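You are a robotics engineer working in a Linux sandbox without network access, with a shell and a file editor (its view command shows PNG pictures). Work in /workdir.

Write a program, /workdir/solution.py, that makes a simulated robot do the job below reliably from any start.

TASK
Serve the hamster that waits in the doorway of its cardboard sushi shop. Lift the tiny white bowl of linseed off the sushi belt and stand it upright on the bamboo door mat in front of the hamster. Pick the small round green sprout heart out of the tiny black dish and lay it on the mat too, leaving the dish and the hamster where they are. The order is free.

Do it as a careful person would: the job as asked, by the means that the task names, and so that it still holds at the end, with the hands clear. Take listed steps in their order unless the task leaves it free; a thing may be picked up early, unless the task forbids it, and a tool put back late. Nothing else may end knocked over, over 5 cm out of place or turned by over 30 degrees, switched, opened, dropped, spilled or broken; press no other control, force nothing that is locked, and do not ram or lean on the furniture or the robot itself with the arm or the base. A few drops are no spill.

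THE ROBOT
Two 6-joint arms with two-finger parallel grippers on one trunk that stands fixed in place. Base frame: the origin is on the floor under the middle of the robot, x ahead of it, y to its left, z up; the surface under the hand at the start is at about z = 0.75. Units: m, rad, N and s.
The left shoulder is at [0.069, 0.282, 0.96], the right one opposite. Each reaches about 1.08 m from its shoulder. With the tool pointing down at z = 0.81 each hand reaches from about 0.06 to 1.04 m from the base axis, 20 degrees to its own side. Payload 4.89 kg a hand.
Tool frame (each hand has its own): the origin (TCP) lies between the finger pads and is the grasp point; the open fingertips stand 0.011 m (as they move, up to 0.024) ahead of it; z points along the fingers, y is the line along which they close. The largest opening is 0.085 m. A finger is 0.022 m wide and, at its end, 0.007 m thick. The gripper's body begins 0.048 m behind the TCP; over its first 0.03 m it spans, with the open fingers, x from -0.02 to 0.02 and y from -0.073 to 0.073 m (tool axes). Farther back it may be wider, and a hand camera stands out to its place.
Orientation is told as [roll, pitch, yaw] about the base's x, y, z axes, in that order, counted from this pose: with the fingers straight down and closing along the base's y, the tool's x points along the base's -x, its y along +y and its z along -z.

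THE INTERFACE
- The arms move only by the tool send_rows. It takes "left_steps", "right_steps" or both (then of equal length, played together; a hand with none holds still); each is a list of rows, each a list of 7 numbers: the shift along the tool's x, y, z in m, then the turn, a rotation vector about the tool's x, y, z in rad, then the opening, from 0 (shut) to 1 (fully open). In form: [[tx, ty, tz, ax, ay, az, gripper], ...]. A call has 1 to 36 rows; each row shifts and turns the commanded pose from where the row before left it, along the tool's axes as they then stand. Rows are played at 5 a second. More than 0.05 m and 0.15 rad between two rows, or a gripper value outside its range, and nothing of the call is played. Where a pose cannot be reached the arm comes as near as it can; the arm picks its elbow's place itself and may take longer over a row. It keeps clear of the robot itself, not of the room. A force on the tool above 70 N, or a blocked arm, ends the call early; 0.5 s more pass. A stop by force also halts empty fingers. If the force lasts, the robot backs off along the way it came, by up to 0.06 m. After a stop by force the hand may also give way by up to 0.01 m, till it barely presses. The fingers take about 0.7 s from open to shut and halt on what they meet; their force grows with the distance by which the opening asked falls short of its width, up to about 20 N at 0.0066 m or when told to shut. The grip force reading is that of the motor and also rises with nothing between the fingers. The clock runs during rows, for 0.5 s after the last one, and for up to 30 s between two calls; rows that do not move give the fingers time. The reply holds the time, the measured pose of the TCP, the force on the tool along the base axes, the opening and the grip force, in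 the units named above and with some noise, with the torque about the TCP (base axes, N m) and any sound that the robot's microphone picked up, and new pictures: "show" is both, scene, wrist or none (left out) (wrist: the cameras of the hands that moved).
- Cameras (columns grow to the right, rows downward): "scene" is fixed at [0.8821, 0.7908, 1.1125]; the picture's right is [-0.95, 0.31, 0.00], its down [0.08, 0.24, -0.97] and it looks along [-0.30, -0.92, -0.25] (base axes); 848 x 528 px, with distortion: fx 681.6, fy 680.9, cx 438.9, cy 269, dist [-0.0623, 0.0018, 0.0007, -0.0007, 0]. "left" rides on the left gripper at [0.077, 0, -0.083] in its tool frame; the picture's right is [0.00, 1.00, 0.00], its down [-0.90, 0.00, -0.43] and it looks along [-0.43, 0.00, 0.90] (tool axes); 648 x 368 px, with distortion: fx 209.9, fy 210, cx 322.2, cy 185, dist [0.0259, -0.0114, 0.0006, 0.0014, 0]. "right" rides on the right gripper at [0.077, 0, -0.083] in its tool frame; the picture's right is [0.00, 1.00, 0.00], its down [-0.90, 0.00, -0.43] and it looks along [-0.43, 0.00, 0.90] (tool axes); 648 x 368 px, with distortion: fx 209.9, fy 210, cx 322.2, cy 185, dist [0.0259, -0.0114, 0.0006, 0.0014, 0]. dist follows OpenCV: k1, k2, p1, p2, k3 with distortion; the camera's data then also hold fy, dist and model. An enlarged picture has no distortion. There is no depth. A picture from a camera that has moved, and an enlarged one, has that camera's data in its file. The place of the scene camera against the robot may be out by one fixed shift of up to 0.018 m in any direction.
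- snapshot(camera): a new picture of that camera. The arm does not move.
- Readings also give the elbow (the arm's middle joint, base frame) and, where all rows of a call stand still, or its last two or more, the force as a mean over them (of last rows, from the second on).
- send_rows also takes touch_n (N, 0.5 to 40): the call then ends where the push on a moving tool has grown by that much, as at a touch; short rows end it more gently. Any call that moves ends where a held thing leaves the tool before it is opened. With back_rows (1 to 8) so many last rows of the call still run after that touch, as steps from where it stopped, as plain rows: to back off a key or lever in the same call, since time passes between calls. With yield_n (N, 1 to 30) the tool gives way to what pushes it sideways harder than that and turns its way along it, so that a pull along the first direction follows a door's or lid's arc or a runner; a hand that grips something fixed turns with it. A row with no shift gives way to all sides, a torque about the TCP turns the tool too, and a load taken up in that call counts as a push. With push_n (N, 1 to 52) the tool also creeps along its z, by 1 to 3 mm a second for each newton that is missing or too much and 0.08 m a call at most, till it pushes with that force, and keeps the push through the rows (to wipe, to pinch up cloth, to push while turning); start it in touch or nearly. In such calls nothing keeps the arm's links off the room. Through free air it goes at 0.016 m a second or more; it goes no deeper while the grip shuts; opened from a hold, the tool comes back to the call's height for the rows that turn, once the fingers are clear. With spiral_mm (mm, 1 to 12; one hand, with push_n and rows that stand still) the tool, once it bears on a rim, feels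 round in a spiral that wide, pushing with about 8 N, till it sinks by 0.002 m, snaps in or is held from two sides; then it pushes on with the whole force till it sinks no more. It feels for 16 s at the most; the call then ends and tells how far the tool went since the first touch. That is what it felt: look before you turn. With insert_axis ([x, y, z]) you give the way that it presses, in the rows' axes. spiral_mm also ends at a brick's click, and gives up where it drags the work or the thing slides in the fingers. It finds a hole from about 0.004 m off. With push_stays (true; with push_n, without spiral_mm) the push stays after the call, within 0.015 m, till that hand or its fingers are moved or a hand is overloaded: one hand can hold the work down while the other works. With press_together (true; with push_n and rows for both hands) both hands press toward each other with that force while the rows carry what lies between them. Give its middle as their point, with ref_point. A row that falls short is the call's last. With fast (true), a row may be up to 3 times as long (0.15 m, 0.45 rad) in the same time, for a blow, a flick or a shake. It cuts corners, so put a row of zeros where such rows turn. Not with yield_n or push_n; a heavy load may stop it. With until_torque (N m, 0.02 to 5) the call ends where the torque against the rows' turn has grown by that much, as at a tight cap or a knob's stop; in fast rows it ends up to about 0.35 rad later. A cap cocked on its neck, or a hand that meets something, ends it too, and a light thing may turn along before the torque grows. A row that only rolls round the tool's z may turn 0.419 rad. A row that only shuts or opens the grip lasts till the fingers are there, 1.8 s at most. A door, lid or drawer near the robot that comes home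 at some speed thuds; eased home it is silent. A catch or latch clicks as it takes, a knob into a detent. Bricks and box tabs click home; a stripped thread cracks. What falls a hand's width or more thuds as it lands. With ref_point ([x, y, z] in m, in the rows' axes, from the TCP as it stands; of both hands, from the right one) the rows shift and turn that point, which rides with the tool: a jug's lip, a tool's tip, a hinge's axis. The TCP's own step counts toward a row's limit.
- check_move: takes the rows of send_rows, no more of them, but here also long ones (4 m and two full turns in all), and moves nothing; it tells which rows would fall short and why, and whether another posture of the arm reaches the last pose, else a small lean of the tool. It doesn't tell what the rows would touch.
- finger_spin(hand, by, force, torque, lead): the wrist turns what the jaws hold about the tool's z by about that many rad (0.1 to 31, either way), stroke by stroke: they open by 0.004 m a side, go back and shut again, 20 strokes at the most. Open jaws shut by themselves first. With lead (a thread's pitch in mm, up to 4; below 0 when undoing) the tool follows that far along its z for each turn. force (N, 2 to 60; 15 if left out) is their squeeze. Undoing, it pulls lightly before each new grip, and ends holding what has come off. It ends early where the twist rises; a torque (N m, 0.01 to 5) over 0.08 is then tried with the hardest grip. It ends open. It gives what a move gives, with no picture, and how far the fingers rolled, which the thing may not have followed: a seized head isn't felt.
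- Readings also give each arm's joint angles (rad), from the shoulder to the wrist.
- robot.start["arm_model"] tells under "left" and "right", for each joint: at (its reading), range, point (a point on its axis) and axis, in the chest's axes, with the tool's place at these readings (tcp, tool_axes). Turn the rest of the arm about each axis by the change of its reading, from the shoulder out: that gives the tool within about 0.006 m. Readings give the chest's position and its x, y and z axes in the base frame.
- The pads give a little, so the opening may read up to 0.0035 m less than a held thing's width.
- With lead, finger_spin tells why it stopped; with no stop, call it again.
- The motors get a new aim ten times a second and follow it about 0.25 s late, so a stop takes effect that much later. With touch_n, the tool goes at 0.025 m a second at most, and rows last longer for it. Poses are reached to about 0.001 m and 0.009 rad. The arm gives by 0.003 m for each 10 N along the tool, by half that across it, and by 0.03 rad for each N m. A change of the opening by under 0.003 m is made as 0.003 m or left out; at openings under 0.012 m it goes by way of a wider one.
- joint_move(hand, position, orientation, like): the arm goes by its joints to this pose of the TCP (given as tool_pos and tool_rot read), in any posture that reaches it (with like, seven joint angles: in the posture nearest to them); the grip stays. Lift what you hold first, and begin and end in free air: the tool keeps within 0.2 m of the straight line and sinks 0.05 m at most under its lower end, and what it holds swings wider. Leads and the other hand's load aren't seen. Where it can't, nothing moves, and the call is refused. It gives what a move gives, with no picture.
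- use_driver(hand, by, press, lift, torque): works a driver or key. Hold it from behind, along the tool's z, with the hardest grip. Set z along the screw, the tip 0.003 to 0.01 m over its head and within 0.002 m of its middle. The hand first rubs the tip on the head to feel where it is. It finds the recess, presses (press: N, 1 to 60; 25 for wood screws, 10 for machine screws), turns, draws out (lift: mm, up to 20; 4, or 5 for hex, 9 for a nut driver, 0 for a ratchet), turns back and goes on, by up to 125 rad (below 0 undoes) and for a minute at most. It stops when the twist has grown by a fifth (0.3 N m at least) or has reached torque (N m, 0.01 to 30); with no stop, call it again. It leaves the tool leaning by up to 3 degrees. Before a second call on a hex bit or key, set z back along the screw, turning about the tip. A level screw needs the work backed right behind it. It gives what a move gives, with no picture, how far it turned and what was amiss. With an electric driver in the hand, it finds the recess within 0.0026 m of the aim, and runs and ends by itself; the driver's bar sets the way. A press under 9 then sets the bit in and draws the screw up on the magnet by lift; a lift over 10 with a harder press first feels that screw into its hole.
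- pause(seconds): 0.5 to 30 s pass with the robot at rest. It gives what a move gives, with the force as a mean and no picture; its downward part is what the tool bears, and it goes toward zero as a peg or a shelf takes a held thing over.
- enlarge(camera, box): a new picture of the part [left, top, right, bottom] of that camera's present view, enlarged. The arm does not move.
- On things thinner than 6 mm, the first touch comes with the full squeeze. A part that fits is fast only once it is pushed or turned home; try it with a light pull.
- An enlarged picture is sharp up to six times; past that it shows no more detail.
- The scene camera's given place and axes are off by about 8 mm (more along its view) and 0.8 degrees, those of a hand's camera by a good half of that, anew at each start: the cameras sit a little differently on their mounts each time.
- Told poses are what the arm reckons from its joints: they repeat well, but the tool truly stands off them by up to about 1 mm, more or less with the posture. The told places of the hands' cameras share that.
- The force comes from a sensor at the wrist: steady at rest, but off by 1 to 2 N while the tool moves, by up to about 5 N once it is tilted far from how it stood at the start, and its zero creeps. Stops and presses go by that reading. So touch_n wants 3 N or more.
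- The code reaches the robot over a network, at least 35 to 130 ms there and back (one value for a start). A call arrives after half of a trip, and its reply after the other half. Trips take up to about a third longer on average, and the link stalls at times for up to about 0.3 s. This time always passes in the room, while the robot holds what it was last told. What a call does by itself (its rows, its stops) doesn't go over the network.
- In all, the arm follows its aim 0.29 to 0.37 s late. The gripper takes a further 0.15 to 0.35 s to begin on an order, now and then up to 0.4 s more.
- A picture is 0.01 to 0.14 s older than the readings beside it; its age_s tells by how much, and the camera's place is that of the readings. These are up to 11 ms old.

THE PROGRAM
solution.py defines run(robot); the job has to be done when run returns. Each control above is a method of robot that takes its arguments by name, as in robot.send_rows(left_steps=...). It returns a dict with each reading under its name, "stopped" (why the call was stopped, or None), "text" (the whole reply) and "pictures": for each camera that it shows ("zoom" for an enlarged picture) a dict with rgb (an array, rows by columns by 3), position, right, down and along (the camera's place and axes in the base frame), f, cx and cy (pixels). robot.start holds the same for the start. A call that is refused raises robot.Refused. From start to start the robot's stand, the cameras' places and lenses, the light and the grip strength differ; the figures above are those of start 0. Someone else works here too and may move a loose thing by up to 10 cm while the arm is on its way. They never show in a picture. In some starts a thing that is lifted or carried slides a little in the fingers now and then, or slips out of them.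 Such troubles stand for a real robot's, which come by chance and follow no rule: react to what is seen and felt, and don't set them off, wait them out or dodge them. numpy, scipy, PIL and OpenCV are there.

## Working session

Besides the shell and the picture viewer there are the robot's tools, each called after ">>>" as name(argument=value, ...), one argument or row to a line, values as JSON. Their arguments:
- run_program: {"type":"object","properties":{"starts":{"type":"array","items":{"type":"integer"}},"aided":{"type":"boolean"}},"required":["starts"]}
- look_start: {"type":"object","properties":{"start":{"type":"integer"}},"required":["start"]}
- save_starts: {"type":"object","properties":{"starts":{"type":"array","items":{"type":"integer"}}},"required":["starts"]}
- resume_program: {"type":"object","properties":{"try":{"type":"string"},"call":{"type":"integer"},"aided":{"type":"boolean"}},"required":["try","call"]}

Start 0 reads:
time_s: 0.0
left_tool_pos: [0.5026, 0.3155, 1.0429]
left_tool_rot: [0.0, 0.0, 0.0]
left_wrist_force: [0.0, 0.0, 0.0]
left_ft_torque: [0.0, 0.0, 0.0]
left_grip_width: 0.0852
left_gripper_force: 0.0
left_joint angles: [-0.068, -0.106, 0.0, 1.929, 1.822, 1.571, -0.068]
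left_elbow: [0.0149, 0.4099, 1.3829]
right_tool_pos: [0.5336, -0.1718, 0.9984]
right_tool_rot: [0.0, -0.002, 0.0]
right_wrist_force: [0.0, 0.0, 0.0]
right_ft_torque: [0.0, 0.0, 0.0]
right_grip_width: 0.0852
right_gripper_force: 0.0
right_joint angles: [0.229, 0.122, 0.0, 1.817, 1.941, 1.571, 0.23]
right_elbow: [0.1091, -0.4009, 1.382]
chest position: [0.0, -0.0002, 0.9602]
chest axes: [[1.0, -0.0002, 0.0], [0.0002, 1.0, 0.0], [0.0, 0.0, 1.0]]
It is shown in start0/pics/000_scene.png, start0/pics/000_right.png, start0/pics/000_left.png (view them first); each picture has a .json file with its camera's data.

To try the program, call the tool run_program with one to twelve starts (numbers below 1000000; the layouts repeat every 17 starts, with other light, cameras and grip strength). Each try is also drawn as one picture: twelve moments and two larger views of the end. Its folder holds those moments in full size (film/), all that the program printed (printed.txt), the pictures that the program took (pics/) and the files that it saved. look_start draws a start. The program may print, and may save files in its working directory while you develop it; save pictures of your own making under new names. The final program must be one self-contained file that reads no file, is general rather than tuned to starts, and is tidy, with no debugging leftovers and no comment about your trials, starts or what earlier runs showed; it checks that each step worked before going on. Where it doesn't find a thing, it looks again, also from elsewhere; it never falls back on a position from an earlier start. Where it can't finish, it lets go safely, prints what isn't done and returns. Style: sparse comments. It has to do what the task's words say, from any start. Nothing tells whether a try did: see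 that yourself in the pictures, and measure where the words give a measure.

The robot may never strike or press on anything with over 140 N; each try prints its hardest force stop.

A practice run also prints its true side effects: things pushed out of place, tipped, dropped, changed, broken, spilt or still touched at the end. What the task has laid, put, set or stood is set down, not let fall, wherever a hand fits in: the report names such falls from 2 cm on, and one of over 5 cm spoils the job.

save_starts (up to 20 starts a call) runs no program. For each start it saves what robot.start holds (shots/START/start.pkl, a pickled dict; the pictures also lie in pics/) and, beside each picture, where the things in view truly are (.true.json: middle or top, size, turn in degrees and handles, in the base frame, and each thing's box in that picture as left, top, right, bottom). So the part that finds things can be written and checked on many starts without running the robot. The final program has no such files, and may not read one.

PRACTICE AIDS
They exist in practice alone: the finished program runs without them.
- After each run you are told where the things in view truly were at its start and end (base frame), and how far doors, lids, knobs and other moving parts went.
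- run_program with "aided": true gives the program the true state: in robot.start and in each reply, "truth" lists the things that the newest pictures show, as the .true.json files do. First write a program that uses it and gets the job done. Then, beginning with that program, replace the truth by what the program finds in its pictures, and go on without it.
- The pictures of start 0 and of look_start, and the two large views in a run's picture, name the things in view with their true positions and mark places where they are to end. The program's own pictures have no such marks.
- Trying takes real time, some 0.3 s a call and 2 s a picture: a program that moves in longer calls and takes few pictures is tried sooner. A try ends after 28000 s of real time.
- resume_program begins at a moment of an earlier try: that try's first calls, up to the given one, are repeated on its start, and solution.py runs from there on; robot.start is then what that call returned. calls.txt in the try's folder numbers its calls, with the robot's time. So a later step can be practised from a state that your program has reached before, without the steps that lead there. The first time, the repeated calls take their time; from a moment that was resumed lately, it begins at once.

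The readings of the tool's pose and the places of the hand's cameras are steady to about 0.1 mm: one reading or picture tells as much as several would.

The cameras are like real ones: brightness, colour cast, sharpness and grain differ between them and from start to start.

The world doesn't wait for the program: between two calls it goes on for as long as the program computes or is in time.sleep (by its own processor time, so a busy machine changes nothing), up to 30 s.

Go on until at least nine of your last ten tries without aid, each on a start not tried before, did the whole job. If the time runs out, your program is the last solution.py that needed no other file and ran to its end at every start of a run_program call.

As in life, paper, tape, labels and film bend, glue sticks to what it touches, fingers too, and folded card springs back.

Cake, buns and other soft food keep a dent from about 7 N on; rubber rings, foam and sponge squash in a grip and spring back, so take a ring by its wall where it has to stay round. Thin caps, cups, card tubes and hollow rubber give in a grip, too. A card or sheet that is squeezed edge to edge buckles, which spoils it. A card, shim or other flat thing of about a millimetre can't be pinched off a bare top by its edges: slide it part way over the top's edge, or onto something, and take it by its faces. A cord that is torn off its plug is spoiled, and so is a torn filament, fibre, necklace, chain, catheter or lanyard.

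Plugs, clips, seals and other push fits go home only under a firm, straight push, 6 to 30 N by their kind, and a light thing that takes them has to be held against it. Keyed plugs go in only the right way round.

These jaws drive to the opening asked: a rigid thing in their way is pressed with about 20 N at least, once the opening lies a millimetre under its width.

```bash
cd /workdir; ls -laR . | head -50; cat start0/pics/*.json
```

```text
.:
total 16
drwxr-xr-x  4 agent agent 4096 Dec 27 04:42 .
drwxr-xr-x 22 root  root  4096 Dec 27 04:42 ..
drwxr-xr-x  2 agent agent 4096 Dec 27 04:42 pics
drwxr-xr-x  3 agent agent 4096 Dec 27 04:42 start0

./pics:
total 8
drwxr-xr-x 2 agent agent 4096 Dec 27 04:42 .
drwxr-xr-x 4 agent agent 4096 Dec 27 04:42 ..

./start0:
total 12
drwxr-xr-x 3 agent agent 4096 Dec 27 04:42 .
drwxr-xr-x 4 agent agent 4096 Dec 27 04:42 ..
drwxr-xr-x 2 agent agent 4096 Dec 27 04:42 pics

./start0/pics:
total 1308
drwxr-xr-x 2 agent agent   4096 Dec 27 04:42 .
drwxr-xr-x 3 agent agent   4096 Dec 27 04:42 ..
-rw-r--r-- 1 agent agent    271 Jan  1  1970 000_left.json
-rw-r--r-- 1 agent agent 305420 Jan  1  1970 000_left.png
-rw-r--r-- 1 agent agent    274 Jan  1  1970 000_right.json
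-rw-r--r-- 1 agent agent 331246 Jan  1  1970 000_right.png
-rw-r--r-- 1 agent agent    277 Jan  1  1970 000_scene.json
-rw-r--r-- 1 agent agent 676022 Jan  1  1970 000_scene.png
{"position": [0.4249, 0.3161, 1.1261], "right": [-0.0012, 1.0, 0.0017], "down": [0.903, 0.0003, 0.4297], "along": [0.4297, 0.0021, -0.903], "f": 209.9, "cx": 322.2, "cy": 185.0, "fy": 210.0, "dist": [0.0259, -0.0114, 0.0006, 0.0014, 0], "model": "radial", "age_s": 0.033}{"position": [0.4563, -0.172, 1.0828], "right": [-0.0004, 1.0, 0.0025], "down": [0.9025, -0.0007, 0.4307], "along": [0.4307, 0.0024, -0.9025], "f": 209.9, "cx": 322.2, "cy": 185.0, "fy": 210.0, "dist": [0.0259, -0.0114, 0.0006, 0.0014, 0], "model": "radial", "age_s": 0.039}{"position": [0.8821, 0.7908, 1.1125], "right": [-0.9523, 0.3052, 0.0], "down": [0.0774, 0.2414, -0.9673], "along": [-0.2952, -0.9212, -0.2535], "f": 681.6, "cx": 438.9, "cy": 269.0, "fy": 680.9, "dist": [-0.0623, 0.0018, 0.0007, -0.0007, 0], "model": "radial", "age_s": 0.059}
```

View /workdir/start0/pics/000_scene.png

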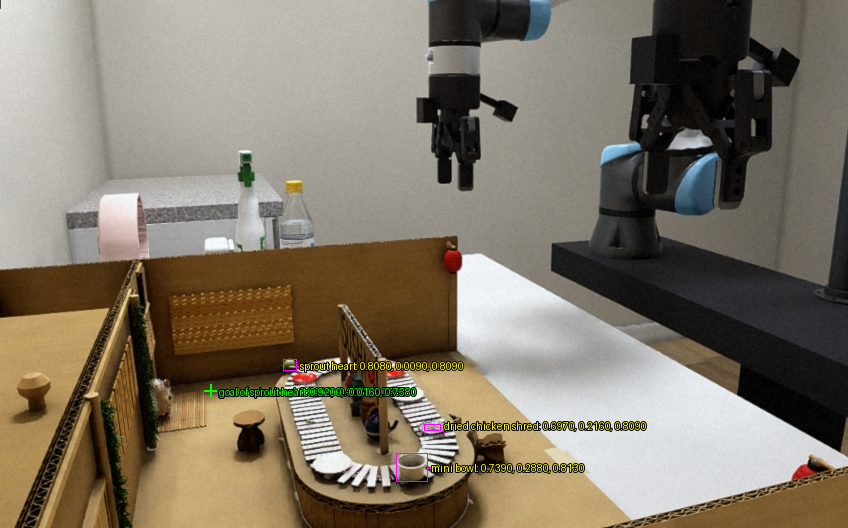

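View /workdir/start0/pics/000_right.png

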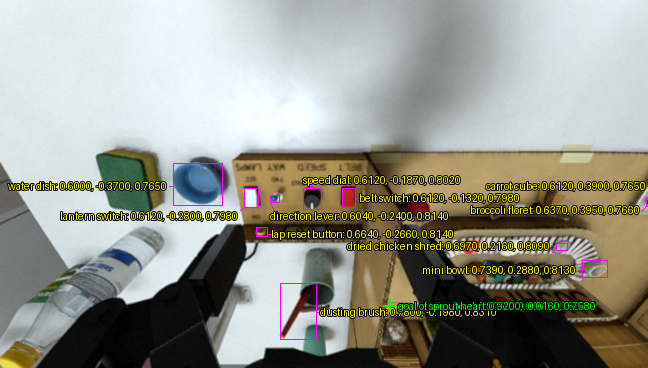

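View /workdir/start0/pics/000_left.png

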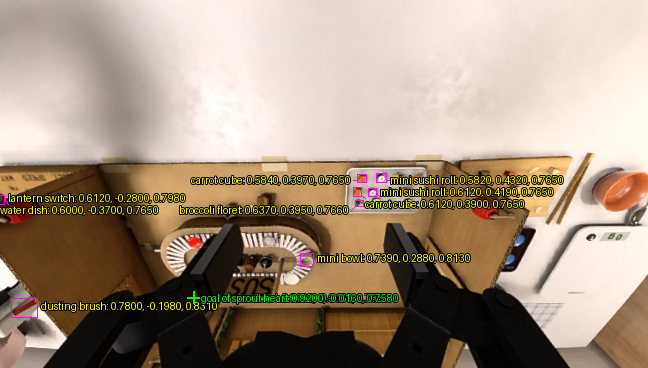

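>>> save_starts(
  starts=[0,1,2,3,4,5,6,7,8,9,10,11,12,13,14,15,16],
)

```text
shots/0: start.pkl, pics/000_scene.true.json, pics/000_right.true.json, pics/000_left.true.json
shots/1: start.pkl, pics/000_scene.true.json, pics/000_right.true.json, pics/000_left.true.json
shots/2: start.pkl, pics/000_scene.true.json, pics/000_right.true.json, pics/000_left.true.json
shots/3: start.pkl, pics/000_scene.true.json, pics/000_right.true.json, pics/000_left.true.json
shots/4: start.pkl, pics/000_scene.true.json, pics/000_right.true.json, pics/000_left.true.json
shots/5: start.pkl, pics/000_scene.true.json, pics/000_right.true.json, pics/000_left.true.json
shots/6: start.pkl, pics/000_scene.true.json, pics/000_right.true.json, pics/000_left.true.json
shots/7: start.pkl, pics/000_scene.true.json, pics/000_right.true.json, pics/000_left.true.json
shots/8: start.pkl, pics/000_scene.true.json, pics/000_right.true.json, pics/000_left.true.json
shots/9: start.pkl, pics/000_scene.true.json, pics/000_right.true.json, pics/000_left.true.json
shots/10: start.pkl, pics/000_scene.true.json, pics/000_right.true.json, pics/000_left.true.json
shots/11: start.pkl, pics/000_scene.true.json, pics/000_right.true.json, pics/000_left.true.json
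shots/12: start.pkl, pics/000_scene.true.json, pics/000_right.true.json, pics/000_left.true.json
shots/13: start.pkl, pics/000_scene.true.json, pics/000_right.true.json, pics/000_left.true.json
shots/14: start.pkl, pics/000_scene.true.json, pics/000_right.true.json, pics/000_left.true.json
shots/15: start.pkl, pics/000_scene.true.json, pics/000_right.true.json, pics/000_left.true.json
shots/16: start.pkl, pics/000_scene.true.json, pics/000_right.true.json, pics/000_left.true.json
```

```bash
cd /workdir; ls -R shots/0; for c in scene left right; do cat shots/0/pics/000_$c.true.json; echo; done; python -c "
import pickle
d=pickle.load(open('shots/0/start.pkl','rb'))
for k,v in d.items():
    if k=='pictures':
        for c,p in v.items(): print(c,{a:(b if a!='rgb' else b.shape) for a,b in p.items()})
    else: print(k,v)
"; nproc; free -g; python --version; pip list 2>/dev/null
```

```text
shots/0:
pics
start.pkl

shots/0/pics:
000_left.json
000_left.png
000_left.true.json
000_right.json
000_right.png
000_right.true.json
000_scene.json
000_scene.png
000_scene.true.json
{"time_s": 0.0, "things": [{"name": "mini bowl", "centre": [0.739, 0.288, 0.813], "size": [0.026, 0.025, 0.014], "yaw": -90.0, "tilt": 0, "foot_top_z": [0.806, 0.82], "box": [396, 453, 427, 481]}, {"name": "bamboo door mat", "top": [0.92, -0.016, 0.758], "size": [0.09, 0.024], "yaw": -90.0}, {"name": "sprout heart", "centre": [0.808, 0.009, 0.809], "size": [0.012, 0.012, 0.012], "yaw": -90.0, "tilt": 0, "foot_top_z": [0.803, 0.815], "box": [283, 359, 296, 370]}, {"name": "direction lever", "centre": [0.604, -0.24, 0.814], "handles": [[0.603, -0.24, 0.818]], "moves": "turns", "axis": [0.0, 1.0, 0.0], "pivot": [0.612, -0.24, 0.797], "now": -24.0, "shut_open": [-24.0, 24.0]}, {"name": "speed dial", "centre":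 [0.612, -0.187, 0.802], "handles": [[0.612, -0.187, 0.805]], "moves": "turns", "axis": [0.0, 0.0, -1.0], "pivot": [0.612, -0.187, 0.792], "now": 0.0, "shut_open": [-120.0, 120.0]}, {"name": "belt switch", "centre": [0.612, -0.132, 0.798], "moves": "turns", "axis": [0.0, 1.0, 0.0], "pivot": [0.612, -0.132, 0.796], "now": -11.0, "shut_open": [-11.0, 11.0]}, {"name": "lantern switch", "centre": [0.612, -0.28, 0.798], "moves": "turns", "axis": [0.0, 1.0, 0.0], "pivot": [0.612, -0.28, 0.796], "now": -11.0, "shut_open": [-11.0, 11.0]}, {"name": "lap reset button", "centre": [0.664, -0.266, 0.814], "handles": [[0.661, -0.266, 0.814]], "moves": "slides", "axis": [1.0, 0.0, 0.0], "now": -0.0, "shut_open": [0.0, 0.002]}, {"name": "carrot cube", "centre": [0.584, 0.397, 0.765], "size": [0.014, 0.014, 0.011], "yaw": -93.0, "tilt": 0, "foot_top_z": [0.76, 0.771]}, {"name": "dusting brush", "centre": [0.78, -0.198, 0.831], "size": [0.02, 0.02, 0.15], "yaw": -91.0, "tilt": 24, "foot_top_z": [0.759, 0.904]}, {"name": "carrot cube", "centre": [0.612, 0.39, 0.765], "size": [0.013, 0.016, 0.01], "yaw": -109.0, "tilt": 0, "foot_top_z": [0.76, 0.77]}, {"name": "mini sushi roll", "centre": [0.582, 0.432, 0.765], "size": [0.014, 0.014, 0.011], "yaw": -69.0, "tilt": 0, "foot_top_z": [0.76, 0.771]}, {"name": "mini sushi roll", "centre": [0.612, 0.419, 0.765], "size": [0.014, 0.014, 0.011], "yaw": -114.0, "tilt": 0, "foot_top_z": [0.76, 0.771]}, {"name": "water dish", "centre": [0.6, -0.37, 0.765], "size": [0.072, 0.07, 0.029], "yaw": -90.0, "tilt": 0, "foot_top_z": [0.75, 0.779]}, {"name": "broccoli floret", "centre": [0.637, 0.395, 0.766], "size": [0.019, 0.014, 0.012], "yaw": -98.0, "tilt": 0, "foot_top_z": [0.76, 0.772]}, {"name": "dried chicken shred", "centre": [0.697, 0.216, 0.809], "size":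 [0.018, 0.008, 0.003], "yaw": -42.0, "tilt": 0, "foot_top_z": [0.808, 0.81], "box": [424, 424, 440, 430]}]}
{"time_s": 0.0, "things": [{"name": "mini bowl", "centre": [0.739, 0.288, 0.813], "size": [0.026, 0.025, 0.014], "yaw": -90.0, "tilt": 0, "foot_top_z": [0.806, 0.82], "box": [300, 253, 313, 266]}, {"name": "bamboo door mat", "top": [0.92, -0.016, 0.758], "size": [0.09, 0.024], "yaw": -90.0}, {"name": "sprout heart", "centre": [0.808, 0.009, 0.809], "size": [0.012, 0.012, 0.012], "yaw": -90.0, "tilt": 0, "foot_top_z": [0.803, 0.815]}, {"name": "direction lever", "centre": [0.604, -0.24, 0.814], "handles": [[0.603, -0.24, 0.818]], "moves": "turns", "axis": [0.0, 1.0, 0.0], "pivot": [0.612, -0.24, 0.797], "now": -24.0, "shut_open": [-24.0, 24.0]}, {"name": "speed dial", "centre": [0.612, -0.187, 0.802], "handles": [[0.612, -0.187, 0.805]], "moves": "turns", "axis": [0.0, 0.0, -1.0], "pivot": [0.612, -0.187, 0.792], "now": 0.0, "shut_open": [-120.0, 120.0]}, {"name": "belt switch", "centre": [0.612, -0.132, 0.798], "moves": "turns", "axis": [0.0, 1.0, 0.0], "pivot": [0.612, -0.132, 0.796], "now": -11.0, "shut_open": [-11.0, 11.0]}, {"name": "lantern switch", "centre": [0.612, -0.28, 0.798], "moves": "turns", "axis": [0.0, 1.0, 0.0], "pivot": [0.612, -0.28, 0.796], "now": -11.0, "shut_open": [-11.0, 11.0], "box": [-11, 195, 4, 204]}, {"name": "lap reset button", "centre": [0.664, -0.266, 0.814], "handles": [[0.661, -0.266, 0.814]], "moves": "slides", "axis": [1.0, 0.0, 0.0], "now": -0.0, "shut_open": [0.0, 0.002]}, {"name": "carrot cube", "centre": [0.584, 0.397, 0.765], "size": [0.014, 0.014, 0.011], "yaw": -93.0, "tilt": 0, "foot_top_z": [0.76, 0.771], "box": [357, 174, 366, 182]}, {"name": "dusting brush", "centre": [0.78, -0.198, 0.831], "size": [0.02, 0.02, 0.15],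 "yaw": -91.0, "tilt": 24, "foot_top_z": [0.759, 0.904], "box": [11, 298, 37, 317]}, {"name": "carrot cube", "centre": [0.612, 0.39, 0.765], "size": [0.013, 0.016, 0.01], "yaw": -109.0, "tilt": 0, "foot_top_z": [0.76, 0.77], "box": [353, 187, 361, 196]}, {"name": "mini sushi roll", "centre": [0.582, 0.432, 0.765], "size": [0.014, 0.014, 0.011], "yaw": -69.0, "tilt": 0, "foot_top_z": [0.76, 0.771], "box": [376, 173, 386, 182]}, {"name": "mini sushi roll", "centre": [0.612, 0.419, 0.765], "size": [0.014, 0.014, 0.011], "yaw": -114.0, "tilt": 0, "foot_top_z": [0.76, 0.771], "box": [368, 188, 376, 196]}, {"name": "water dish", "centre": [0.6, -0.37, 0.765], "size": [0.072, 0.07, 0.029], "yaw": -90.0, "tilt": 0, "foot_top_z": [0.75, 0.779], "box": [-15, 190, -8, 207]}, {"name": "broccoli floret", "centre": [0.637, 0.395, 0.766], "size": [0.019, 0.014, 0.012], "yaw": -98.0, "tilt": 0, "foot_top_z": [0.76, 0.772], "box": [355, 200, 363, 206]}, {"name": "dried chicken shred", "centre": [0.697, 0.216, 0.809], "size": [0.018, 0.008, 0.003], "yaw": -42.0, "tilt": 0, "foot_top_z": [0.808, 0.81]}]}
{"time_s": 0.0, "things": [{"name": "mini bowl", "centre": [0.739, 0.288, 0.813], "size": [0.026, 0.025, 0.014], "yaw": -90.0, "tilt": 0, "foot_top_z": [0.806, 0.82], "box": [582, 260, 607, 277]}, {"name": "bamboo door mat", "top": [0.92, -0.016, 0.758], "size": [0.09, 0.024], "yaw": -90.0}, {"name": "sprout heart", "centre": [0.808, 0.009, 0.809], "size": [0.012, 0.012, 0.012], "yaw": -90.0, "tilt": 0, "foot_top_z": [0.803, 0.815]}, {"name": "direction lever", "centre": [0.604, -0.24, 0.814], "handles": [[0.603, -0.24, 0.818]], "moves": "turns", "axis": [0.0, 1.0, 0.0], "pivot": [0.612, -0.24, 0.797], "now": -24.0, "shut_open": [-24.0, 24.0], "box": [270, 195, 279, 202]}, {"name": "speed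 dial", "centre": [0.612, -0.187, 0.802], "handles": [[0.612, -0.187, 0.805]], "moves": "turns", "axis": [0.0, 0.0, -1.0], "pivot": [0.612, -0.187, 0.792], "now": 0.0, "shut_open": [-120.0, 120.0], "box": [303, 188, 321, 209]}, {"name": "belt switch", "centre": [0.612, -0.132, 0.798], "moves": "turns", "axis": [0.0, 1.0, 0.0], "pivot": [0.612, -0.132, 0.796], "now": -11.0, "shut_open": [-11.0, 11.0], "box": [342, 188, 355, 207]}, {"name": "lantern switch", "centre": [0.612, -0.28, 0.798], "moves": "turns", "axis": [0.0, 1.0, 0.0], "pivot": [0.612, -0.28, 0.796], "now": -11.0, "shut_open": [-11.0, 11.0], "box": [244, 188, 258, 207]}, {"name": "lap reset button", "centre": [0.664, -0.266, 0.814], "handles": [[0.661, -0.266, 0.814]], "moves": "slides", "axis": [1.0, 0.0, 0.0], "now": -0.0, "shut_open": [0.0, 0.002], "box": [256, 227, 267, 236]}, {"name": "carrot cube", "centre": [0.584, 0.397, 0.765], "size": [0.014, 0.014, 0.011], "yaw": -93.0, "tilt": 0, "foot_top_z": [0.76, 0.771]}, {"name": "dusting brush", "centre": [0.78, -0.198, 0.831], "size": [0.02, 0.02, 0.15], "yaw": -91.0, "tilt": 24, "foot_top_z": [0.759, 0.904], "box": [280, 283, 316, 339]}, {"name": "carrot cube", "centre": [0.612, 0.39, 0.765], "size": [0.013, 0.016, 0.01], "yaw": -109.0, "tilt": 0, "foot_top_z": [0.76, 0.77], "box": [649, 182, 665, 194]}, {"name": "mini sushi roll", "centre": [0.582, 0.432, 0.765], "size": [0.014, 0.014, 0.011], "yaw": -69.0, "tilt": 0, "foot_top_z": [0.76, 0.771]}, {"name": "mini sushi roll", "centre": [0.612, 0.419, 0.765], "size": [0.014, 0.014, 0.011], "yaw": -114.0, "tilt": 0, "foot_top_z": [0.76, 0.771]}, {"name": "water dish", "centre": [0.6, -0.37, 0.765], "size": [0.072, 0.07, 0.029], "yaw": -90.0, "tilt": 0, "foot_top_z": [0.75, 0.779], "box": [173, 163, 222, 205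]}, {"name": "broccoli floret", "centre": [0.637, 0.395, 0.766], "size": [0.019, 0.014, 0.012], "yaw": -98.0, "tilt": 0, "foot_top_z": [0.76, 0.772], "box": [646, 197, 656, 206]}, {"name": "dried chicken shred", "centre": [0.697, 0.216, 0.809], "size": [0.018, 0.008, 0.003], "yaw": -42.0, "tilt": 0, "foot_top_z": [0.808, 0.81], "box": [556, 243, 567, 250]}]}
stopped None
text time_s: 0.0
left_tool_pos: [0.5026, 0.3155, 1.0429]
left_tool_rot: [0.0, 0.0, 0.0]
left_wrist_force: [0.0, 0.0, 0.0]
left_ft_torque: [0.0, 0.0, 0.0]
left_grip_width: 0.0852
left_gripper_force: 0.0
left_joint angles: [-0.068, -0.106, 0.0, 1.929, 1.822, 1.571, -0.068]
left_elbow: [0.0149, 0.4099, 1.3829]
right_tool_pos: [0.5336, -0.1718, 0.9984]
right_tool_rot: [0.0, -0.002, 0.0]
right_wrist_force: [0.0, 0.0, 0.0]
right_ft_torque: [0.0, 0.0, 0.0]
right_grip_width: 0.0852
right_gripper_force: 0.0
right_joint angles: [0.229, 0.122, 0.0, 1.817, 1.941, 1.571, 0.23]
right_elbow: [0.1091, -0.4009, 1.382]
chest position: [0.0, -0.0002, 0.9602]
chest axes: [[1.0, -0.0002, 0.0], [0.0002, 1.0, 0.0], [0.0, 0.0, 1.0]]
time_s 0.0
left_tool_pos [0.5026, 0.3155, 1.0429]
left_tool_rot [0.0, 0.0, 0.0]
left_wrist_force [0.0, 0.0, 0.0]
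left_ft_torque [0.0, 0.0, 0.0]
left_grip_width 0.0852
left_gripper_force 0.0
left_joint angles [-0.068, -0.106, 0.0, 1.929, 1.822, 1.571, -0.068]
left_elbow [0.0149, 0.4099, 1.3829]
right_tool_pos [0.5336, -0.1718, 0.9984]
right_tool_rot [0.0, -0.002, 0.0]
right_wrist_force [0.0, 0.0, 0.0]
right_ft_torque [0.0, 0.0, 0.0]
right_grip_width 0.0852
right_gripper_force 0.0
right_joint angles [0.229, 0.122, 0.0, 1.817, 1.941, 1.571, 0.23]
right_elbow [0.1091, -0.4009, 1.382]
chest position [0.0, -0.0002, 0.9602]
chest axes [[1.0, -0.0002, 0.0], [0.0002, 1.0, 0.0], [0.0, 0.0, 1.0]]
scene {'position': array([0.8821, 0.7908, 1.1125]), 'right': array([-0.9523,  0.3052,  0.    ]), 'down': array([ 0.0774,  0.2414, -0.9673]), 'along': array([-0.2952, -0.9212, -0.2535]), 'f': 681.6, 'cx': 438.9, 'cy': 269.0, 'fy': 680.9, 'dist': array([-0.0623,  0.0018,  0.0007, -0.0007,  0.    ]), 'model': 'radial', 'age_s': 0.059, 'rgb': (528, 848, 3)}
right {'position': array([ 0.4563, -0.172 ,  1.0828]), 'right': array([-4.0e-04,  1.0e+00,  2.5e-03]), 'down': array([ 9.025e-01, -7.000e-04,  4.307e-01]), 'along': array([ 0.4307,  0.0024, -0.9025]), 'f': 209.9, 'cx': 322.2, 'cy': 185.0, 'fy': 210.0, 'dist': array([ 0.0259, -0.0114,  0.0006,  0.0014,  0.    ]), 'model': 'radial', 'age_s': 0.039, 'rgb': (368, 648, 3)}
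left {'position': array([0.4249, 0.3161, 1.1261]), 'right': array([-0.0012,  1.    ,  0.0017]), 'down': array([9.030e-01, 3.000e-04, 4.297e-01]), 'along': array([ 0.4297,  0.0021, -0.903 ]), 'f': 209.9, 'cx': 322.2, 'cy': 185.0, 'fy': 210.0, 'dist': array([ 0.0259, -0.0114,  0.0006,  0.0014,  0.    ]), 'model': 'radial', 'age_s': 0.033, 'rgb': (368, 648, 3)}
arm_model {'left': {'at': [-0.06772, -0.10681, 0.0, 1.92929, 1.823, 1.57115, -0.06754], 'range': [[-2.96706, 2.96706], [-1.65806, 1.95477], [0.0, 0.0], [0.03491, 2.86234], [-1.15192, 4.76475], [-2.96706, 2.96706], [-3.05433, 3.05433]], 'point': [[0.06, 0.42, 0.0], [0.0693, 0.2823, 0.0], [0.0693, 0.2823, 0.0], [0.0153, 0.4099, 0.4226], [0.394, 0.4356, 0.3249], [0.4026, 0.3089, 0.3249], [0.5024, 0.3157, 0.225]], 'axis': [[0.0, 0.0, -1.0], [-0.0677, 0.9977, 0.0], [0.0, 0.0, 0.0], [-0.0677, 0.9977, 0.0], [0.0677, -0.9977, 0.0], [0.9977, 0.0677, 0.0004], [-0.0004, -0.0004, 1.0]], 'slides': [False, False, False, False, False, False, False], 'tcp': [0.5025, 0.3158, 0.0829], 'tool_axes': [[-1.0, -0.0001, -0.0004], [-0.0001, 1.0, 0.0004], [0.0004, 0.0004, -1.0]]}, 'right': {'at': [0.22951, 0.12252, 0.0, 1.81724, 1.94133, 1.57062, 0.23003], 'range': [[-2.96706, 2.96706], [-1.65806, 1.95477], [0.0, 0.0], [0.03491, 2.86234], [-1.15192, 4.76475], [-2.96706, 2.96706], [-3.05433, 3.05433]], 'point': [[0.06, -0.42, 0.0], [0.0286, -0.2856, 0.0], [0.0286, -0.2856, 0.0], [0.109, -0.4014, 0.4218], [0.465, -0.3182, 0.2804], [0.4361, -0.1945, 0.2804], [0.5337, -0.1717, 0.1806]], 'axis': [[0.0, 0.0, 1.0], [-0.2274, 0.9738, 0.0], [0.0, 0.0, 0.0], [-0.2274, 0.9738, 0.0], [0.2274, -0.9738, 0.0], [-0.9738, -0.2274, -0.0015], [0.0014, 0.0005, -1.0]], 'slides': [False, False, False, False, False, False, False], 'tcp': [0.5339, -0.1717, 0.0385],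 'tool_axes': [[-1.0, 0.0006, -0.0014], [0.0006, 1.0, 0.0005], [0.0014, 0.0005, -1.0]]}}
2
               total        used        free      shared  buff/cache   available
Mem:               3           0           3           0           0           3
Swap:              0           0           0
Python 3.13.15
```

```bash
cd /workdir; python -c "
import pickle,json
for s in range(17):
    d=pickle.load(open(f'shots/{s}/start.pkl','rb'))
    t=json.load(open(f'shots/{s}/pics/000_scene.true.json'))['things']
    g={x['name']:x for x in t}
    print(s,'L',d['left_tool_pos'],'R',d['right_tool_pos'],'cam',d['pictures']['scene']['position'],d['pictures']['scene']['along'], d['pictures']['left']['f'],d['pictures']['left']['rgb'].shape,d['pictures']['scene']['rgb'].shape)
    for n in ['mini bowl','sprout heart','bamboo door mat','dried chicken shred','belt switch']:
        x=g.get(n)
        print('    ',n,{k:v for k,v in x.items() if k not in('name',)} if x else None)
"; python -c "
import numpy,scipy,cv2,PIL;print(numpy.__version__,scipy.__version__,cv2.__version__,PIL.__version__)"; python -c "import torch"; python -c "import sklearn"; python -c "import matplotlib"; which gcc g++ cc
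```

```text
0 L [0.5026, 0.3155, 1.0429] R [0.5336, -0.1718, 0.9984] cam [0.8821 0.7908 1.1125] [-0.2952 -0.9212 -0.2535] 209.9 (368, 648, 3) (528, 848, 3)
     mini bowl {'centre': [0.739, 0.288, 0.813], 'size': [0.026, 0.025, 0.014], 'yaw': -90.0, 'tilt': 0, 'foot_top_z': [0.806, 0.82], 'box': [396, 453, 427, 481]}
     sprout heart {'centre': [0.808, 0.009, 0.809], 'size': [0.012, 0.012, 0.012], 'yaw': -90.0, 'tilt': 0, 'foot_top_z': [0.803, 0.815], 'box': [283, 359, 296, 370]}
     bamboo door mat {'top': [0.92, -0.016, 0.758], 'size': [0.09, 0.024], 'yaw': -90.0}
     dried chicken shred {'centre': [0.697, 0.216, 0.809], 'size': [0.018, 0.008, 0.003], 'yaw': -42.0, 'tilt': 0, 'foot_top_z': [0.808, 0.81], 'box': [424, 424, 440, 430]}
     belt switch {'centre': [0.612, -0.132, 0.798], 'moves': 'turns', 'axis': [0.0, 1.0, 0.0], 'pivot': [0.612, -0.132, 0.796], 'now': -11.0, 'shut_open': [-11.0, 11.0]}
1 L [0.5264, 0.3964, 1.0876] R [0.5462, -0.1253, 1.1032] cam [1.0739 0.7595 1.2217] [-0.5233 -0.7679 -0.3694] 209.9 (368, 648, 3) (528, 848, 3)
     mini bowl {'centre': [0.739, 0.338, 0.813], 'size': [0.026, 0.025, 0.014], 'yaw': -90.0, 'tilt': 0, 'foot_top_z': [0.806, 0.82], 'box': [451, 442, 478, 469]}
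     sprout heart {'centre': [0.808, 0.059, 0.809], 'size': [0.012, 0.012, 0.012], 'yaw': -90.0, 'tilt': 0, 'foot_top_z': [0.803, 0.815], 'box': [277, 359, 290, 370]}
     bamboo door mat {'top': [0.92, 0.034, 0.758], 'size': [0.09, 0.024], 'yaw': -90.0}
     dried chicken shred {'centre': [0.697, 0.266, 0.809], 'size': [0.018, 0.008, 0.003], 'yaw': -42.0, 'tilt': 0, 'foot_top_z': [0.808, 0.81], 'box': [448, 409, 463, 414]}
     belt switch {'centre': [0.612, -0.082, 0.798], 'moves': 'turns', 'axis': [0.0, 1.0, 0.0], 'pivot': [0.612, -0.082, 0.796], 'now': -11.0, 'shut_open': [-11.0, 11.0]}
2 L [0.3533, 0.6661, 1.0177] R [0.6845, -0.2122, 1.0159] cam [0.9652 1.3983 1.4617] [-0.3018 -0.8679 -0.3947] 209.9 (368, 648, 3) (528, 848, 3)
     mini bowl {'centre': [0.789, 0.338, 0.813], 'size': [0.026, 0.025, 0.014], 'yaw': -90.0, 'tilt': 0, 'foot_top_z': [0.806, 0.82], 'box': [333, 358, 348, 370]}
     sprout heart {'centre': [0.858, 0.059, 0.809], 'size': [0.012, 0.012, 0.012], 'yaw': -90.0, 'tilt': 0, 'foot_top_z': [0.803, 0.815], 'box': [277, 303, 285, 309]}
     bamboo door mat {'top': [0.97, 0.034, 0.758], 'size': [0.09, 0.024], 'yaw': -90.0}
     dried chicken shred None
     belt switch {'centre': [0.662, -0.082, 0.798], 'moves': 'turns', 'axis': [0.0, 1.0, 0.0], 'pivot': [0.662, -0.082, 0.796], 'now': -11.0, 'shut_open': [-11.0, 11.0]}
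3 L [0.6994, 0.3198, 1.0027] R [0.6032, -0.2198, 1.0004] cam [0.8834 0.7247 1.2211] [-0.287 -0.858 -0.426] 209.9 (368, 648, 3) (528, 848, 3)
     mini bowl {'centre': [0.739, 0.288, 0.813], 'size': [0.026, 0.025, 0.014], 'yaw': -90.0, 'tilt': 0, 'foot_top_z': [0.806, 0.82], 'box': [429, 446, 459, 476]}
     sprout heart {'centre': [0.808, 0.009, 0.809], 'size': [0.012, 0.012, 0.012], 'yaw': -90.0, 'tilt': 0, 'foot_top_z': [0.803, 0.815], 'box': [306, 321, 319, 333]}
     bamboo door mat {'top': [0.92, -0.016, 0.758], 'size': [0.09, 0.024], 'yaw': -90.0}
     dried chicken shred {'centre': [0.697, 0.216, 0.809], 'size': [0.018, 0.008, 0.003], 'yaw': -42.0, 'tilt': 0, 'foot_top_z': [0.808, 0.81], 'box': [452, 405, 467, 413]}
     belt switch {'centre': [0.612, -0.132, 0.798], 'moves': 'turns', 'axis': [0.0, 1.0, 0.0], 'pivot': [0.612, -0.132, 0.796], 'now': -11.0, 'shut_open': [-11.0, 11.0]}
4 L [0.5908, 0.4488, 1.0566] R [0.6589, -0.0857, 1.0068] cam [0.8097 0.8967 1.1854] [-0.1463 -0.9326 -0.33  ] 209.9 (368, 648, 3) (528, 848, 3)
     mini bowl {'centre': [0.739, 0.338, 0.813], 'size': [0.026, 0.025, 0.014], 'yaw': -90.0, 'tilt': 0, 'foot_top_z': [0.806, 0.82], 'box': [398, 427, 425, 453]}
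     sprout heart {'centre': [0.808, 0.059, 0.809], 'size': [0.012, 0.012, 0.012], 'yaw': -90.0, 'tilt': 0, 'foot_top_z': [0.803, 0.815], 'box': [328, 325, 339, 335]}
     bamboo door mat {'top': [0.92, 0.034, 0.758], 'size': [0.09, 0.024], 'yaw': -90.0}
     dried chicken shred None
     belt switch {'centre': [0.612, -0.082, 0.798], 'moves': 'turns', 'axis': [0.0, 1.0, 0.0], 'pivot': [0.612, -0.082, 0.796], 'now': -11.0, 'shut_open': [-11.0, 11.0]}
5 L [0.4888, 0.3422, 1.0042] R [0.5303, -0.1819, 1.0638] cam [0.7385 0.8536 1.0914] [-0.0802 -0.9712 -0.2242] 209.9 (368, 648, 3) (528, 848, 3)
     mini bowl {'centre': [0.789, 0.338, 0.813], 'size': [0.026, 0.025, 0.014], 'yaw': -90.0, 'tilt': 0, 'foot_top_z': [0.806, 0.82], 'box': [304, 426, 336, 454]}
     sprout heart {'centre': [0.858, 0.059, 0.809], 'size': [0.012, 0.012, 0.012], 'yaw': -90.0, 'tilt': 0, 'foot_top_z': [0.803, 0.815], 'box': [276, 333, 288, 344]}
     bamboo door mat {'top': [0.97, 0.034, 0.758], 'size': [0.09, 0.024], 'yaw': -90.0}
     dried chicken shred {'centre': [0.747, 0.266, 0.809], 'size': [0.018, 0.008, 0.003], 'yaw': -42.0, 'tilt': 0, 'foot_top_z': [0.808, 0.81], 'box': [364, 404, 379, 411]}
     belt switch {'centre': [0.662, -0.082, 0.798], 'moves': 'turns', 'axis': [0.0, 1.0, 0.0], 'pivot': [0.662, -0.082, 0.796], 'now': -11.0, 'shut_open': [-11.0, 11.0]}
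6 L [0.591, 0.3701, 0.9996] R [0.5873, -0.1789, 1.0757] cam [0.9699 0.7854 1.0934] [-0.3757 -0.9021 -0.2124] 209.9 (368, 648, 3) (528, 848, 3)
     mini bowl {'centre': [0.739, 0.288, 0.813], 'size': [0.026, 0.025, 0.014], 'yaw': -90.0, 'tilt': 0, 'foot_top_z': [0.806, 0.82], 'box': [463, 424, 491, 449]}
     sprout heart {'centre': [0.808, 0.009, 0.809], 'size': [0.012, 0.012, 0.012], 'yaw': -90.0, 'tilt': 0, 'foot_top_z': [0.803, 0.815], 'box': [324, 350, 337, 360]}
     bamboo door mat {'top': [0.92, -0.016, 0.758], 'size': [0.09, 0.024], 'yaw': -90.0}
     dried chicken shred {'centre': [0.697, 0.216, 0.809], 'size': [0.018, 0.008, 0.003], 'yaw': -42.0, 'tilt': 0, 'foot_top_z': [0.808, 0.81], 'box': [477, 402, 491, 408]}
     belt switch None
7 L [0.5897, 0.4512, 0.9963] R [0.6652, -0.1296, 1.002] cam [0.9878 0.7951 1.2353] [-0.4014 -0.8189 -0.4102] 209.9 (368, 648, 3) (528, 848, 3)
     mini bowl {'centre': [0.739, 0.338, 0.813], 'size': [0.026, 0.025, 0.014], 'yaw': -90.0, 'tilt': 0, 'foot_top_z': [0.806, 0.82], 'box': [459, 429, 487, 457]}
     sprout heart {'centre': [0.808, 0.059, 0.809], 'size': [0.012, 0.012, 0.012], 'yaw': -90.0, 'tilt': 0, 'foot_top_z': [0.803, 0.815], 'box': [306, 321, 320, 333]}
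     bamboo door mat {'top': [0.92, 0.034, 0.758], 'size': [0.09, 0.024], 'yaw': -90.0}
     dried chicken shred None
     belt switch {'centre': [0.612, -0.082, 0.798], 'moves': 'turns', 'axis': [0.0, 1.0, 0.0], 'pivot': [0.612, -0.082, 0.796], 'now': -11.0, 'shut_open': [-11.0, 11.0]}
8 L [0.3572, 0.6659, 1.0279] R [0.5532, -0.0852, 1.1039] cam [0.9799 1.0845 1.2789] [-0.438  -0.8328 -0.3384] 209.9 (368, 648, 3) (528, 848, 3)
     mini bowl {'centre': [0.789, 0.338, 0.813], 'size': [0.026, 0.025, 0.014], 'yaw': -90.0, 'tilt': 0, 'foot_top_z': [0.806, 0.82], 'box': [300, 403, 321, 421]}
     sprout heart {'centre': [0.858, 0.059, 0.809], 'size': [0.012, 0.012, 0.012], 'yaw': -90.0, 'tilt': 0, 'foot_top_z': [0.803, 0.815], 'box': [213, 337, 223, 345]}
     bamboo door mat {'top': [0.97, 0.034, 0.758], 'size': [0.09, 0.024], 'yaw': -90.0}
     dried chicken shred None
     belt switch {'centre': [0.662, -0.082, 0.798], 'moves': 'turns', 'axis': [0.0, 1.0, 0.0], 'pivot': [0.662, -0.082, 0.796], 'now': -11.0, 'shut_open': [-11.0, 11.0]}
9 L [0.5106, 0.3258, 1.0202] R [0.6031, -0.1595, 1.0783] cam [0.8067 0.8151 1.0527] [-0.1969 -0.9687 -0.1512] 209.9 (368, 648, 3) (528, 848, 3)
     mini bowl {'centre': [0.739, 0.288, 0.813], 'size': [0.026, 0.025, 0.014], 'yaw': -90.0, 'tilt': 0, 'foot_top_z': [0.806, 0.82], 'box': [372, 430, 404, 458]}
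     sprout heart {'centre': [0.808, 0.009, 0.809], 'size': [0.012, 0.012, 0.012], 'yaw': -90.0, 'tilt': 0, 'foot_top_z': [0.803, 0.815], 'box': [294, 352, 306, 363]}
     bamboo door mat {'top': [0.92, -0.016, 0.758], 'size': [0.09, 0.024], 'yaw': -90.0}
     dried chicken shred {'centre': [0.697, 0.216, 0.809], 'size': [0.018, 0.008, 0.003], 'yaw': -42.0, 'tilt': 0, 'foot_top_z': [0.808, 0.81], 'box': [414, 411, 429, 417]}
     belt switch {'centre': [0.612, -0.132, 0.798], 'moves': 'turns', 'axis': [0.0, 1.0, 0.0], 'pivot': [0.612, -0.132, 0.796], 'now': -11.0, 'shut_open': [-11.0, 11.0]}
10 L [0.6054, 0.4682, 0.9985] R [0.5494, -0.1121, 1.0963] cam [0.9521 0.8649 1.2472] [-0.3263 -0.8635 -0.3845] 209.9 (368, 648, 3) (528, 848, 3)
     mini bowl {'centre': [0.739, 0.338, 0.813], 'size': [0.026, 0.025, 0.014], 'yaw': -90.0, 'tilt': 0, 'foot_top_z': [0.806, 0.82], 'box': [429, 440, 455, 464]}
     sprout heart {'centre': [0.808, 0.059, 0.809], 'size': [0.012, 0.012, 0.012], 'yaw': -90.0, 'tilt': 0, 'foot_top_z': [0.803, 0.815], 'box': [311, 341, 323, 351]}
     bamboo door mat {'top': [0.92, 0.034, 0.758], 'size': [0.09, 0.024], 'yaw': -90.0}
     dried chicken shred None
     belt switch None
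11 L [0.5546, 0.4027, 1.0638] R [0.607, -0.1917, 1.0739] cam [0.7259 0.8917 1.1099] [-0.0246 -0.9706 -0.2394] 209.9 (368, 648, 3) (528, 848, 3)
     mini bowl {'centre': [0.789, 0.338, 0.813], 'size': [0.026, 0.025, 0.014], 'yaw': -90.0, 'tilt': 0, 'foot_top_z': [0.806, 0.82], 'box': [349, 437, 377, 463]}
     sprout heart {'centre': [0.858, 0.059, 0.809], 'size': [0.012, 0.012, 0.012], 'yaw': -90.0, 'tilt': 0, 'foot_top_z': [0.803, 0.815], 'box': [325, 343, 336, 352]}
     bamboo door mat {'top': [0.97, 0.034, 0.758], 'size': [0.09, 0.024], 'yaw': -90.0}
     dried chicken shred None
     belt switch {'centre': [0.662, -0.082, 0.798], 'moves': 'turns', 'axis': [0.0, 1.0, 0.0], 'pivot': [0.662, -0.082, 0.796], 'now': -11.0, 'shut_open': [-11.0, 11.0]}
12 L [0.6492, 0.4401, 1.0897] R [0.5924, -0.1916, 1.0313] cam [0.9112 0.8667 1.0566] [-0.3017 -0.9414 -0.1505] 209.9 (368, 648, 3) (528, 848, 3)
     mini bowl {'centre': [0.739, 0.338, 0.813], 'size': [0.026, 0.025, 0.014], 'yaw': -90.0, 'tilt': 0, 'foot_top_z': [0.806, 0.82], 'box': [413, 444, 443, 470]}
     sprout heart {'centre': [0.808, 0.059, 0.809], 'size': [0.012, 0.012, 0.012], 'yaw': -90.0, 'tilt': 0, 'foot_top_z': [0.803, 0.815], 'box': [298, 371, 311, 381]}
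     bamboo door mat {'top': [0.92, 0.034, 0.758], 'size': [0.09, 0.024], 'yaw': -90.0}
     dried chicken shred None
     belt switch {'centre': [0.612, -0.082, 0.798], 'moves': 'turns', 'axis': [0.0, 1.0, 0.0], 'pivot': [0.612, -0.082, 0.796], 'now': -11.0, 'shut_open': [-11.0, 11.0]}
13 L [0.5658, 0.3594, 1.0306] R [0.5548, -0.0829, 1.063] cam [1.0023 0.8406 1.0452] [-0.3727 -0.9182 -0.1337] 209.9 (368, 648, 3) (528, 848, 3)
     mini bowl {'centre': [0.789, 0.338, 0.813], 'size': [0.026, 0.025, 0.014], 'yaw': -90.0, 'tilt': 0, 'foot_top_z': [0.806, 0.82], 'box': [447, 433, 479, 460]}
     sprout heart {'centre': [0.858, 0.059, 0.809], 'size': [0.012, 0.012, 0.012], 'yaw': -90.0, 'tilt': 0, 'foot_top_z': [0.803, 0.815], 'box': [307, 367, 320, 377]}
     bamboo door mat {'top': [0.97, 0.034, 0.758], 'size': [0.09, 0.024], 'yaw': -90.0}
     dried chicken shred {'centre': [0.747, 0.266, 0.809], 'size': [0.018, 0.008, 0.003], 'yaw': -42.0, 'tilt': 0, 'foot_top_z': [0.808, 0.81], 'box': [465, 414, 482, 420]}
     belt switch {'centre': [0.662, -0.082, 0.798], 'moves': 'turns', 'axis': [0.0, 1.0, 0.0], 'pivot': [0.662, -0.082, 0.796], 'now': -11.0, 'shut_open': [-11.0, 11.0]}
14 L [0.5402, 0.3487, 1.0696] R [0.6183, -0.1652, 1.075] cam [1.0172 1.107  1.3763] [-0.2704 -0.8739 -0.404 ] 209.9 (368, 648, 3) (528, 848, 3)
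     mini bowl {'centre': [0.789, 0.338, 0.813], 'size': [0.026, 0.025, 0.014], 'yaw': -90.0, 'tilt': 0, 'foot_top_z': [0.806, 0.82], 'box': [432, 389, 450, 406]}
     sprout heart {'centre': [0.858, 0.059, 0.809], 'size': [0.012, 0.012, 0.012], 'yaw': -90.0, 'tilt': 0, 'foot_top_z': [0.803, 0.815], 'box': [353, 315, 362, 323]}
     bamboo door mat {'top': [0.97, 0.034, 0.758], 'size': [0.09, 0.024], 'yaw': -90.0}
     dried chicken shred {'centre': [0.747, 0.266, 0.809], 'size': [0.018, 0.008, 0.003], 'yaw': -42.0, 'tilt': 0, 'foot_top_z': [0.808, 0.81], 'box': [449, 367, 458, 371]}
     belt switch {'centre': [0.662, -0.082, 0.798], 'moves': 'turns', 'axis': [0.0, 1.0, 0.0], 'pivot': [0.662, -0.082, 0.796], 'now': -11.0, 'shut_open': [-11.0, 11.0]}
15 L [0.6083, 0.4516, 1.0237] R [0.6231, -0.1962, 1.0578] cam [1.083  0.7806 1.2559] [-0.4706 -0.7754 -0.4211] 209.9 (368, 648, 3) (528, 848, 3)
     mini bowl {'centre': [0.789, 0.338, 0.813], 'size': [0.026, 0.025, 0.014], 'yaw': -90.0, 'tilt': 0, 'foot_top_z': [0.806, 0.82], 'box': [444, 432, 471, 459]}
     sprout heart {'centre': [0.858, 0.059, 0.809], 'size': [0.012, 0.012, 0.012], 'yaw': -90.0, 'tilt': 0, 'foot_top_z': [0.803, 0.815], 'box': [279, 338, 293, 349]}
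     bamboo door mat {'top': [0.97, 0.034, 0.758], 'size': [0.09, 0.024], 'yaw': -90.0}
     dried chicken shred None
     belt switch None
16 L [0.5144, 0.3243, 1.0254] R [0.55, -0.109, 1.0939] cam [1.0664 0.7917 1.1131] [-0.4604 -0.8518 -0.2498] 209.9 (368, 648, 3) (528, 848, 3)
     mini bowl {'centre': [0.789, 0.338, 0.813], 'size': [0.026, 0.025, 0.014], 'yaw': -90.0, 'tilt': 0, 'foot_top_z': [0.806, 0.82], 'box': [468, 435, 499, 463]}
     sprout heart {'centre': [0.858, 0.059, 0.809], 'size': [0.012, 0.012, 0.012], 'yaw': -90.0, 'tilt': 0, 'foot_top_z': [0.803, 0.815], 'box': [300, 355, 314, 366]}
     bamboo door mat {'top': [0.97, 0.034, 0.758], 'size': [0.09, 0.024], 'yaw': -90.0}
     dried chicken shred {'centre': [0.747, 0.266, 0.809], 'size': [0.018, 0.008, 0.003], 'yaw': -42.0, 'tilt': 0, 'foot_top_z': [0.808, 0.81], 'box': [474, 406, 490, 412]}
     belt switch {'centre': [0.662, -0.082, 0.798], 'moves': 'turns', 'axis': [0.0, 1.0, 0.0], 'pivot': [0.662, -0.082, 0.796], 'now': -11.0, 'shut_open': [-11.0, 11.0]}
2.3.5 1.16.1 4.12.0 12.3.0Traceback (most recent call last):
  File "<string>", line 1, in <module>
    import torch
ModuleNotFoundError: No module named 'torch'
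Traceback (most recent call last):
  File "<string>", line 1, in <module>
    import sklearn
ModuleNotFoundError: No module named 'sklearn'
Traceback (most recent call last):
  File "<string>", line 1, in <module>
    import matplotlib
ModuleNotFoundError: No module named 'matplotlib'
which: no gcc in (/usr/local/sbin:/usr/local/bin:/usr/sbin:/usr/bin:/sbin:/bin)
which: no g++ in (/usr/local/sbin:/usr/local/bin:/usr/sbin:/usr/bin:/sbin:/bin)
which: no cc in (/usr/local/sbin:/usr/local/bin:/usr/sbin:/usr/bin:/sbin:/bin)
```

```bash
cd /workdir; mkdir -p view; python -c "
import pickle,numpy as np
from PIL import Image,ImageDraw
for k,rng in enumerate([range(0,6),range(6,12),range(12,17)]):
    W=Image.new('RGB',(848*2,528*3))
    for i,s in enumerate(rng):
        d=pickle.load(open(f'shots/{s}/start.pkl','rb'))
        im=Image.fromarray(d['pictures']['scene']['rgb']).resize((848,528))
        ImageDraw.Draw(im).text((5,5),str(s),fill=(255,0,0))
        W.paste(im,(848*(i%2),528*(i//2)))
    W.save(f'view/scenes{k}.png')
"
```

```text
(no output)
```

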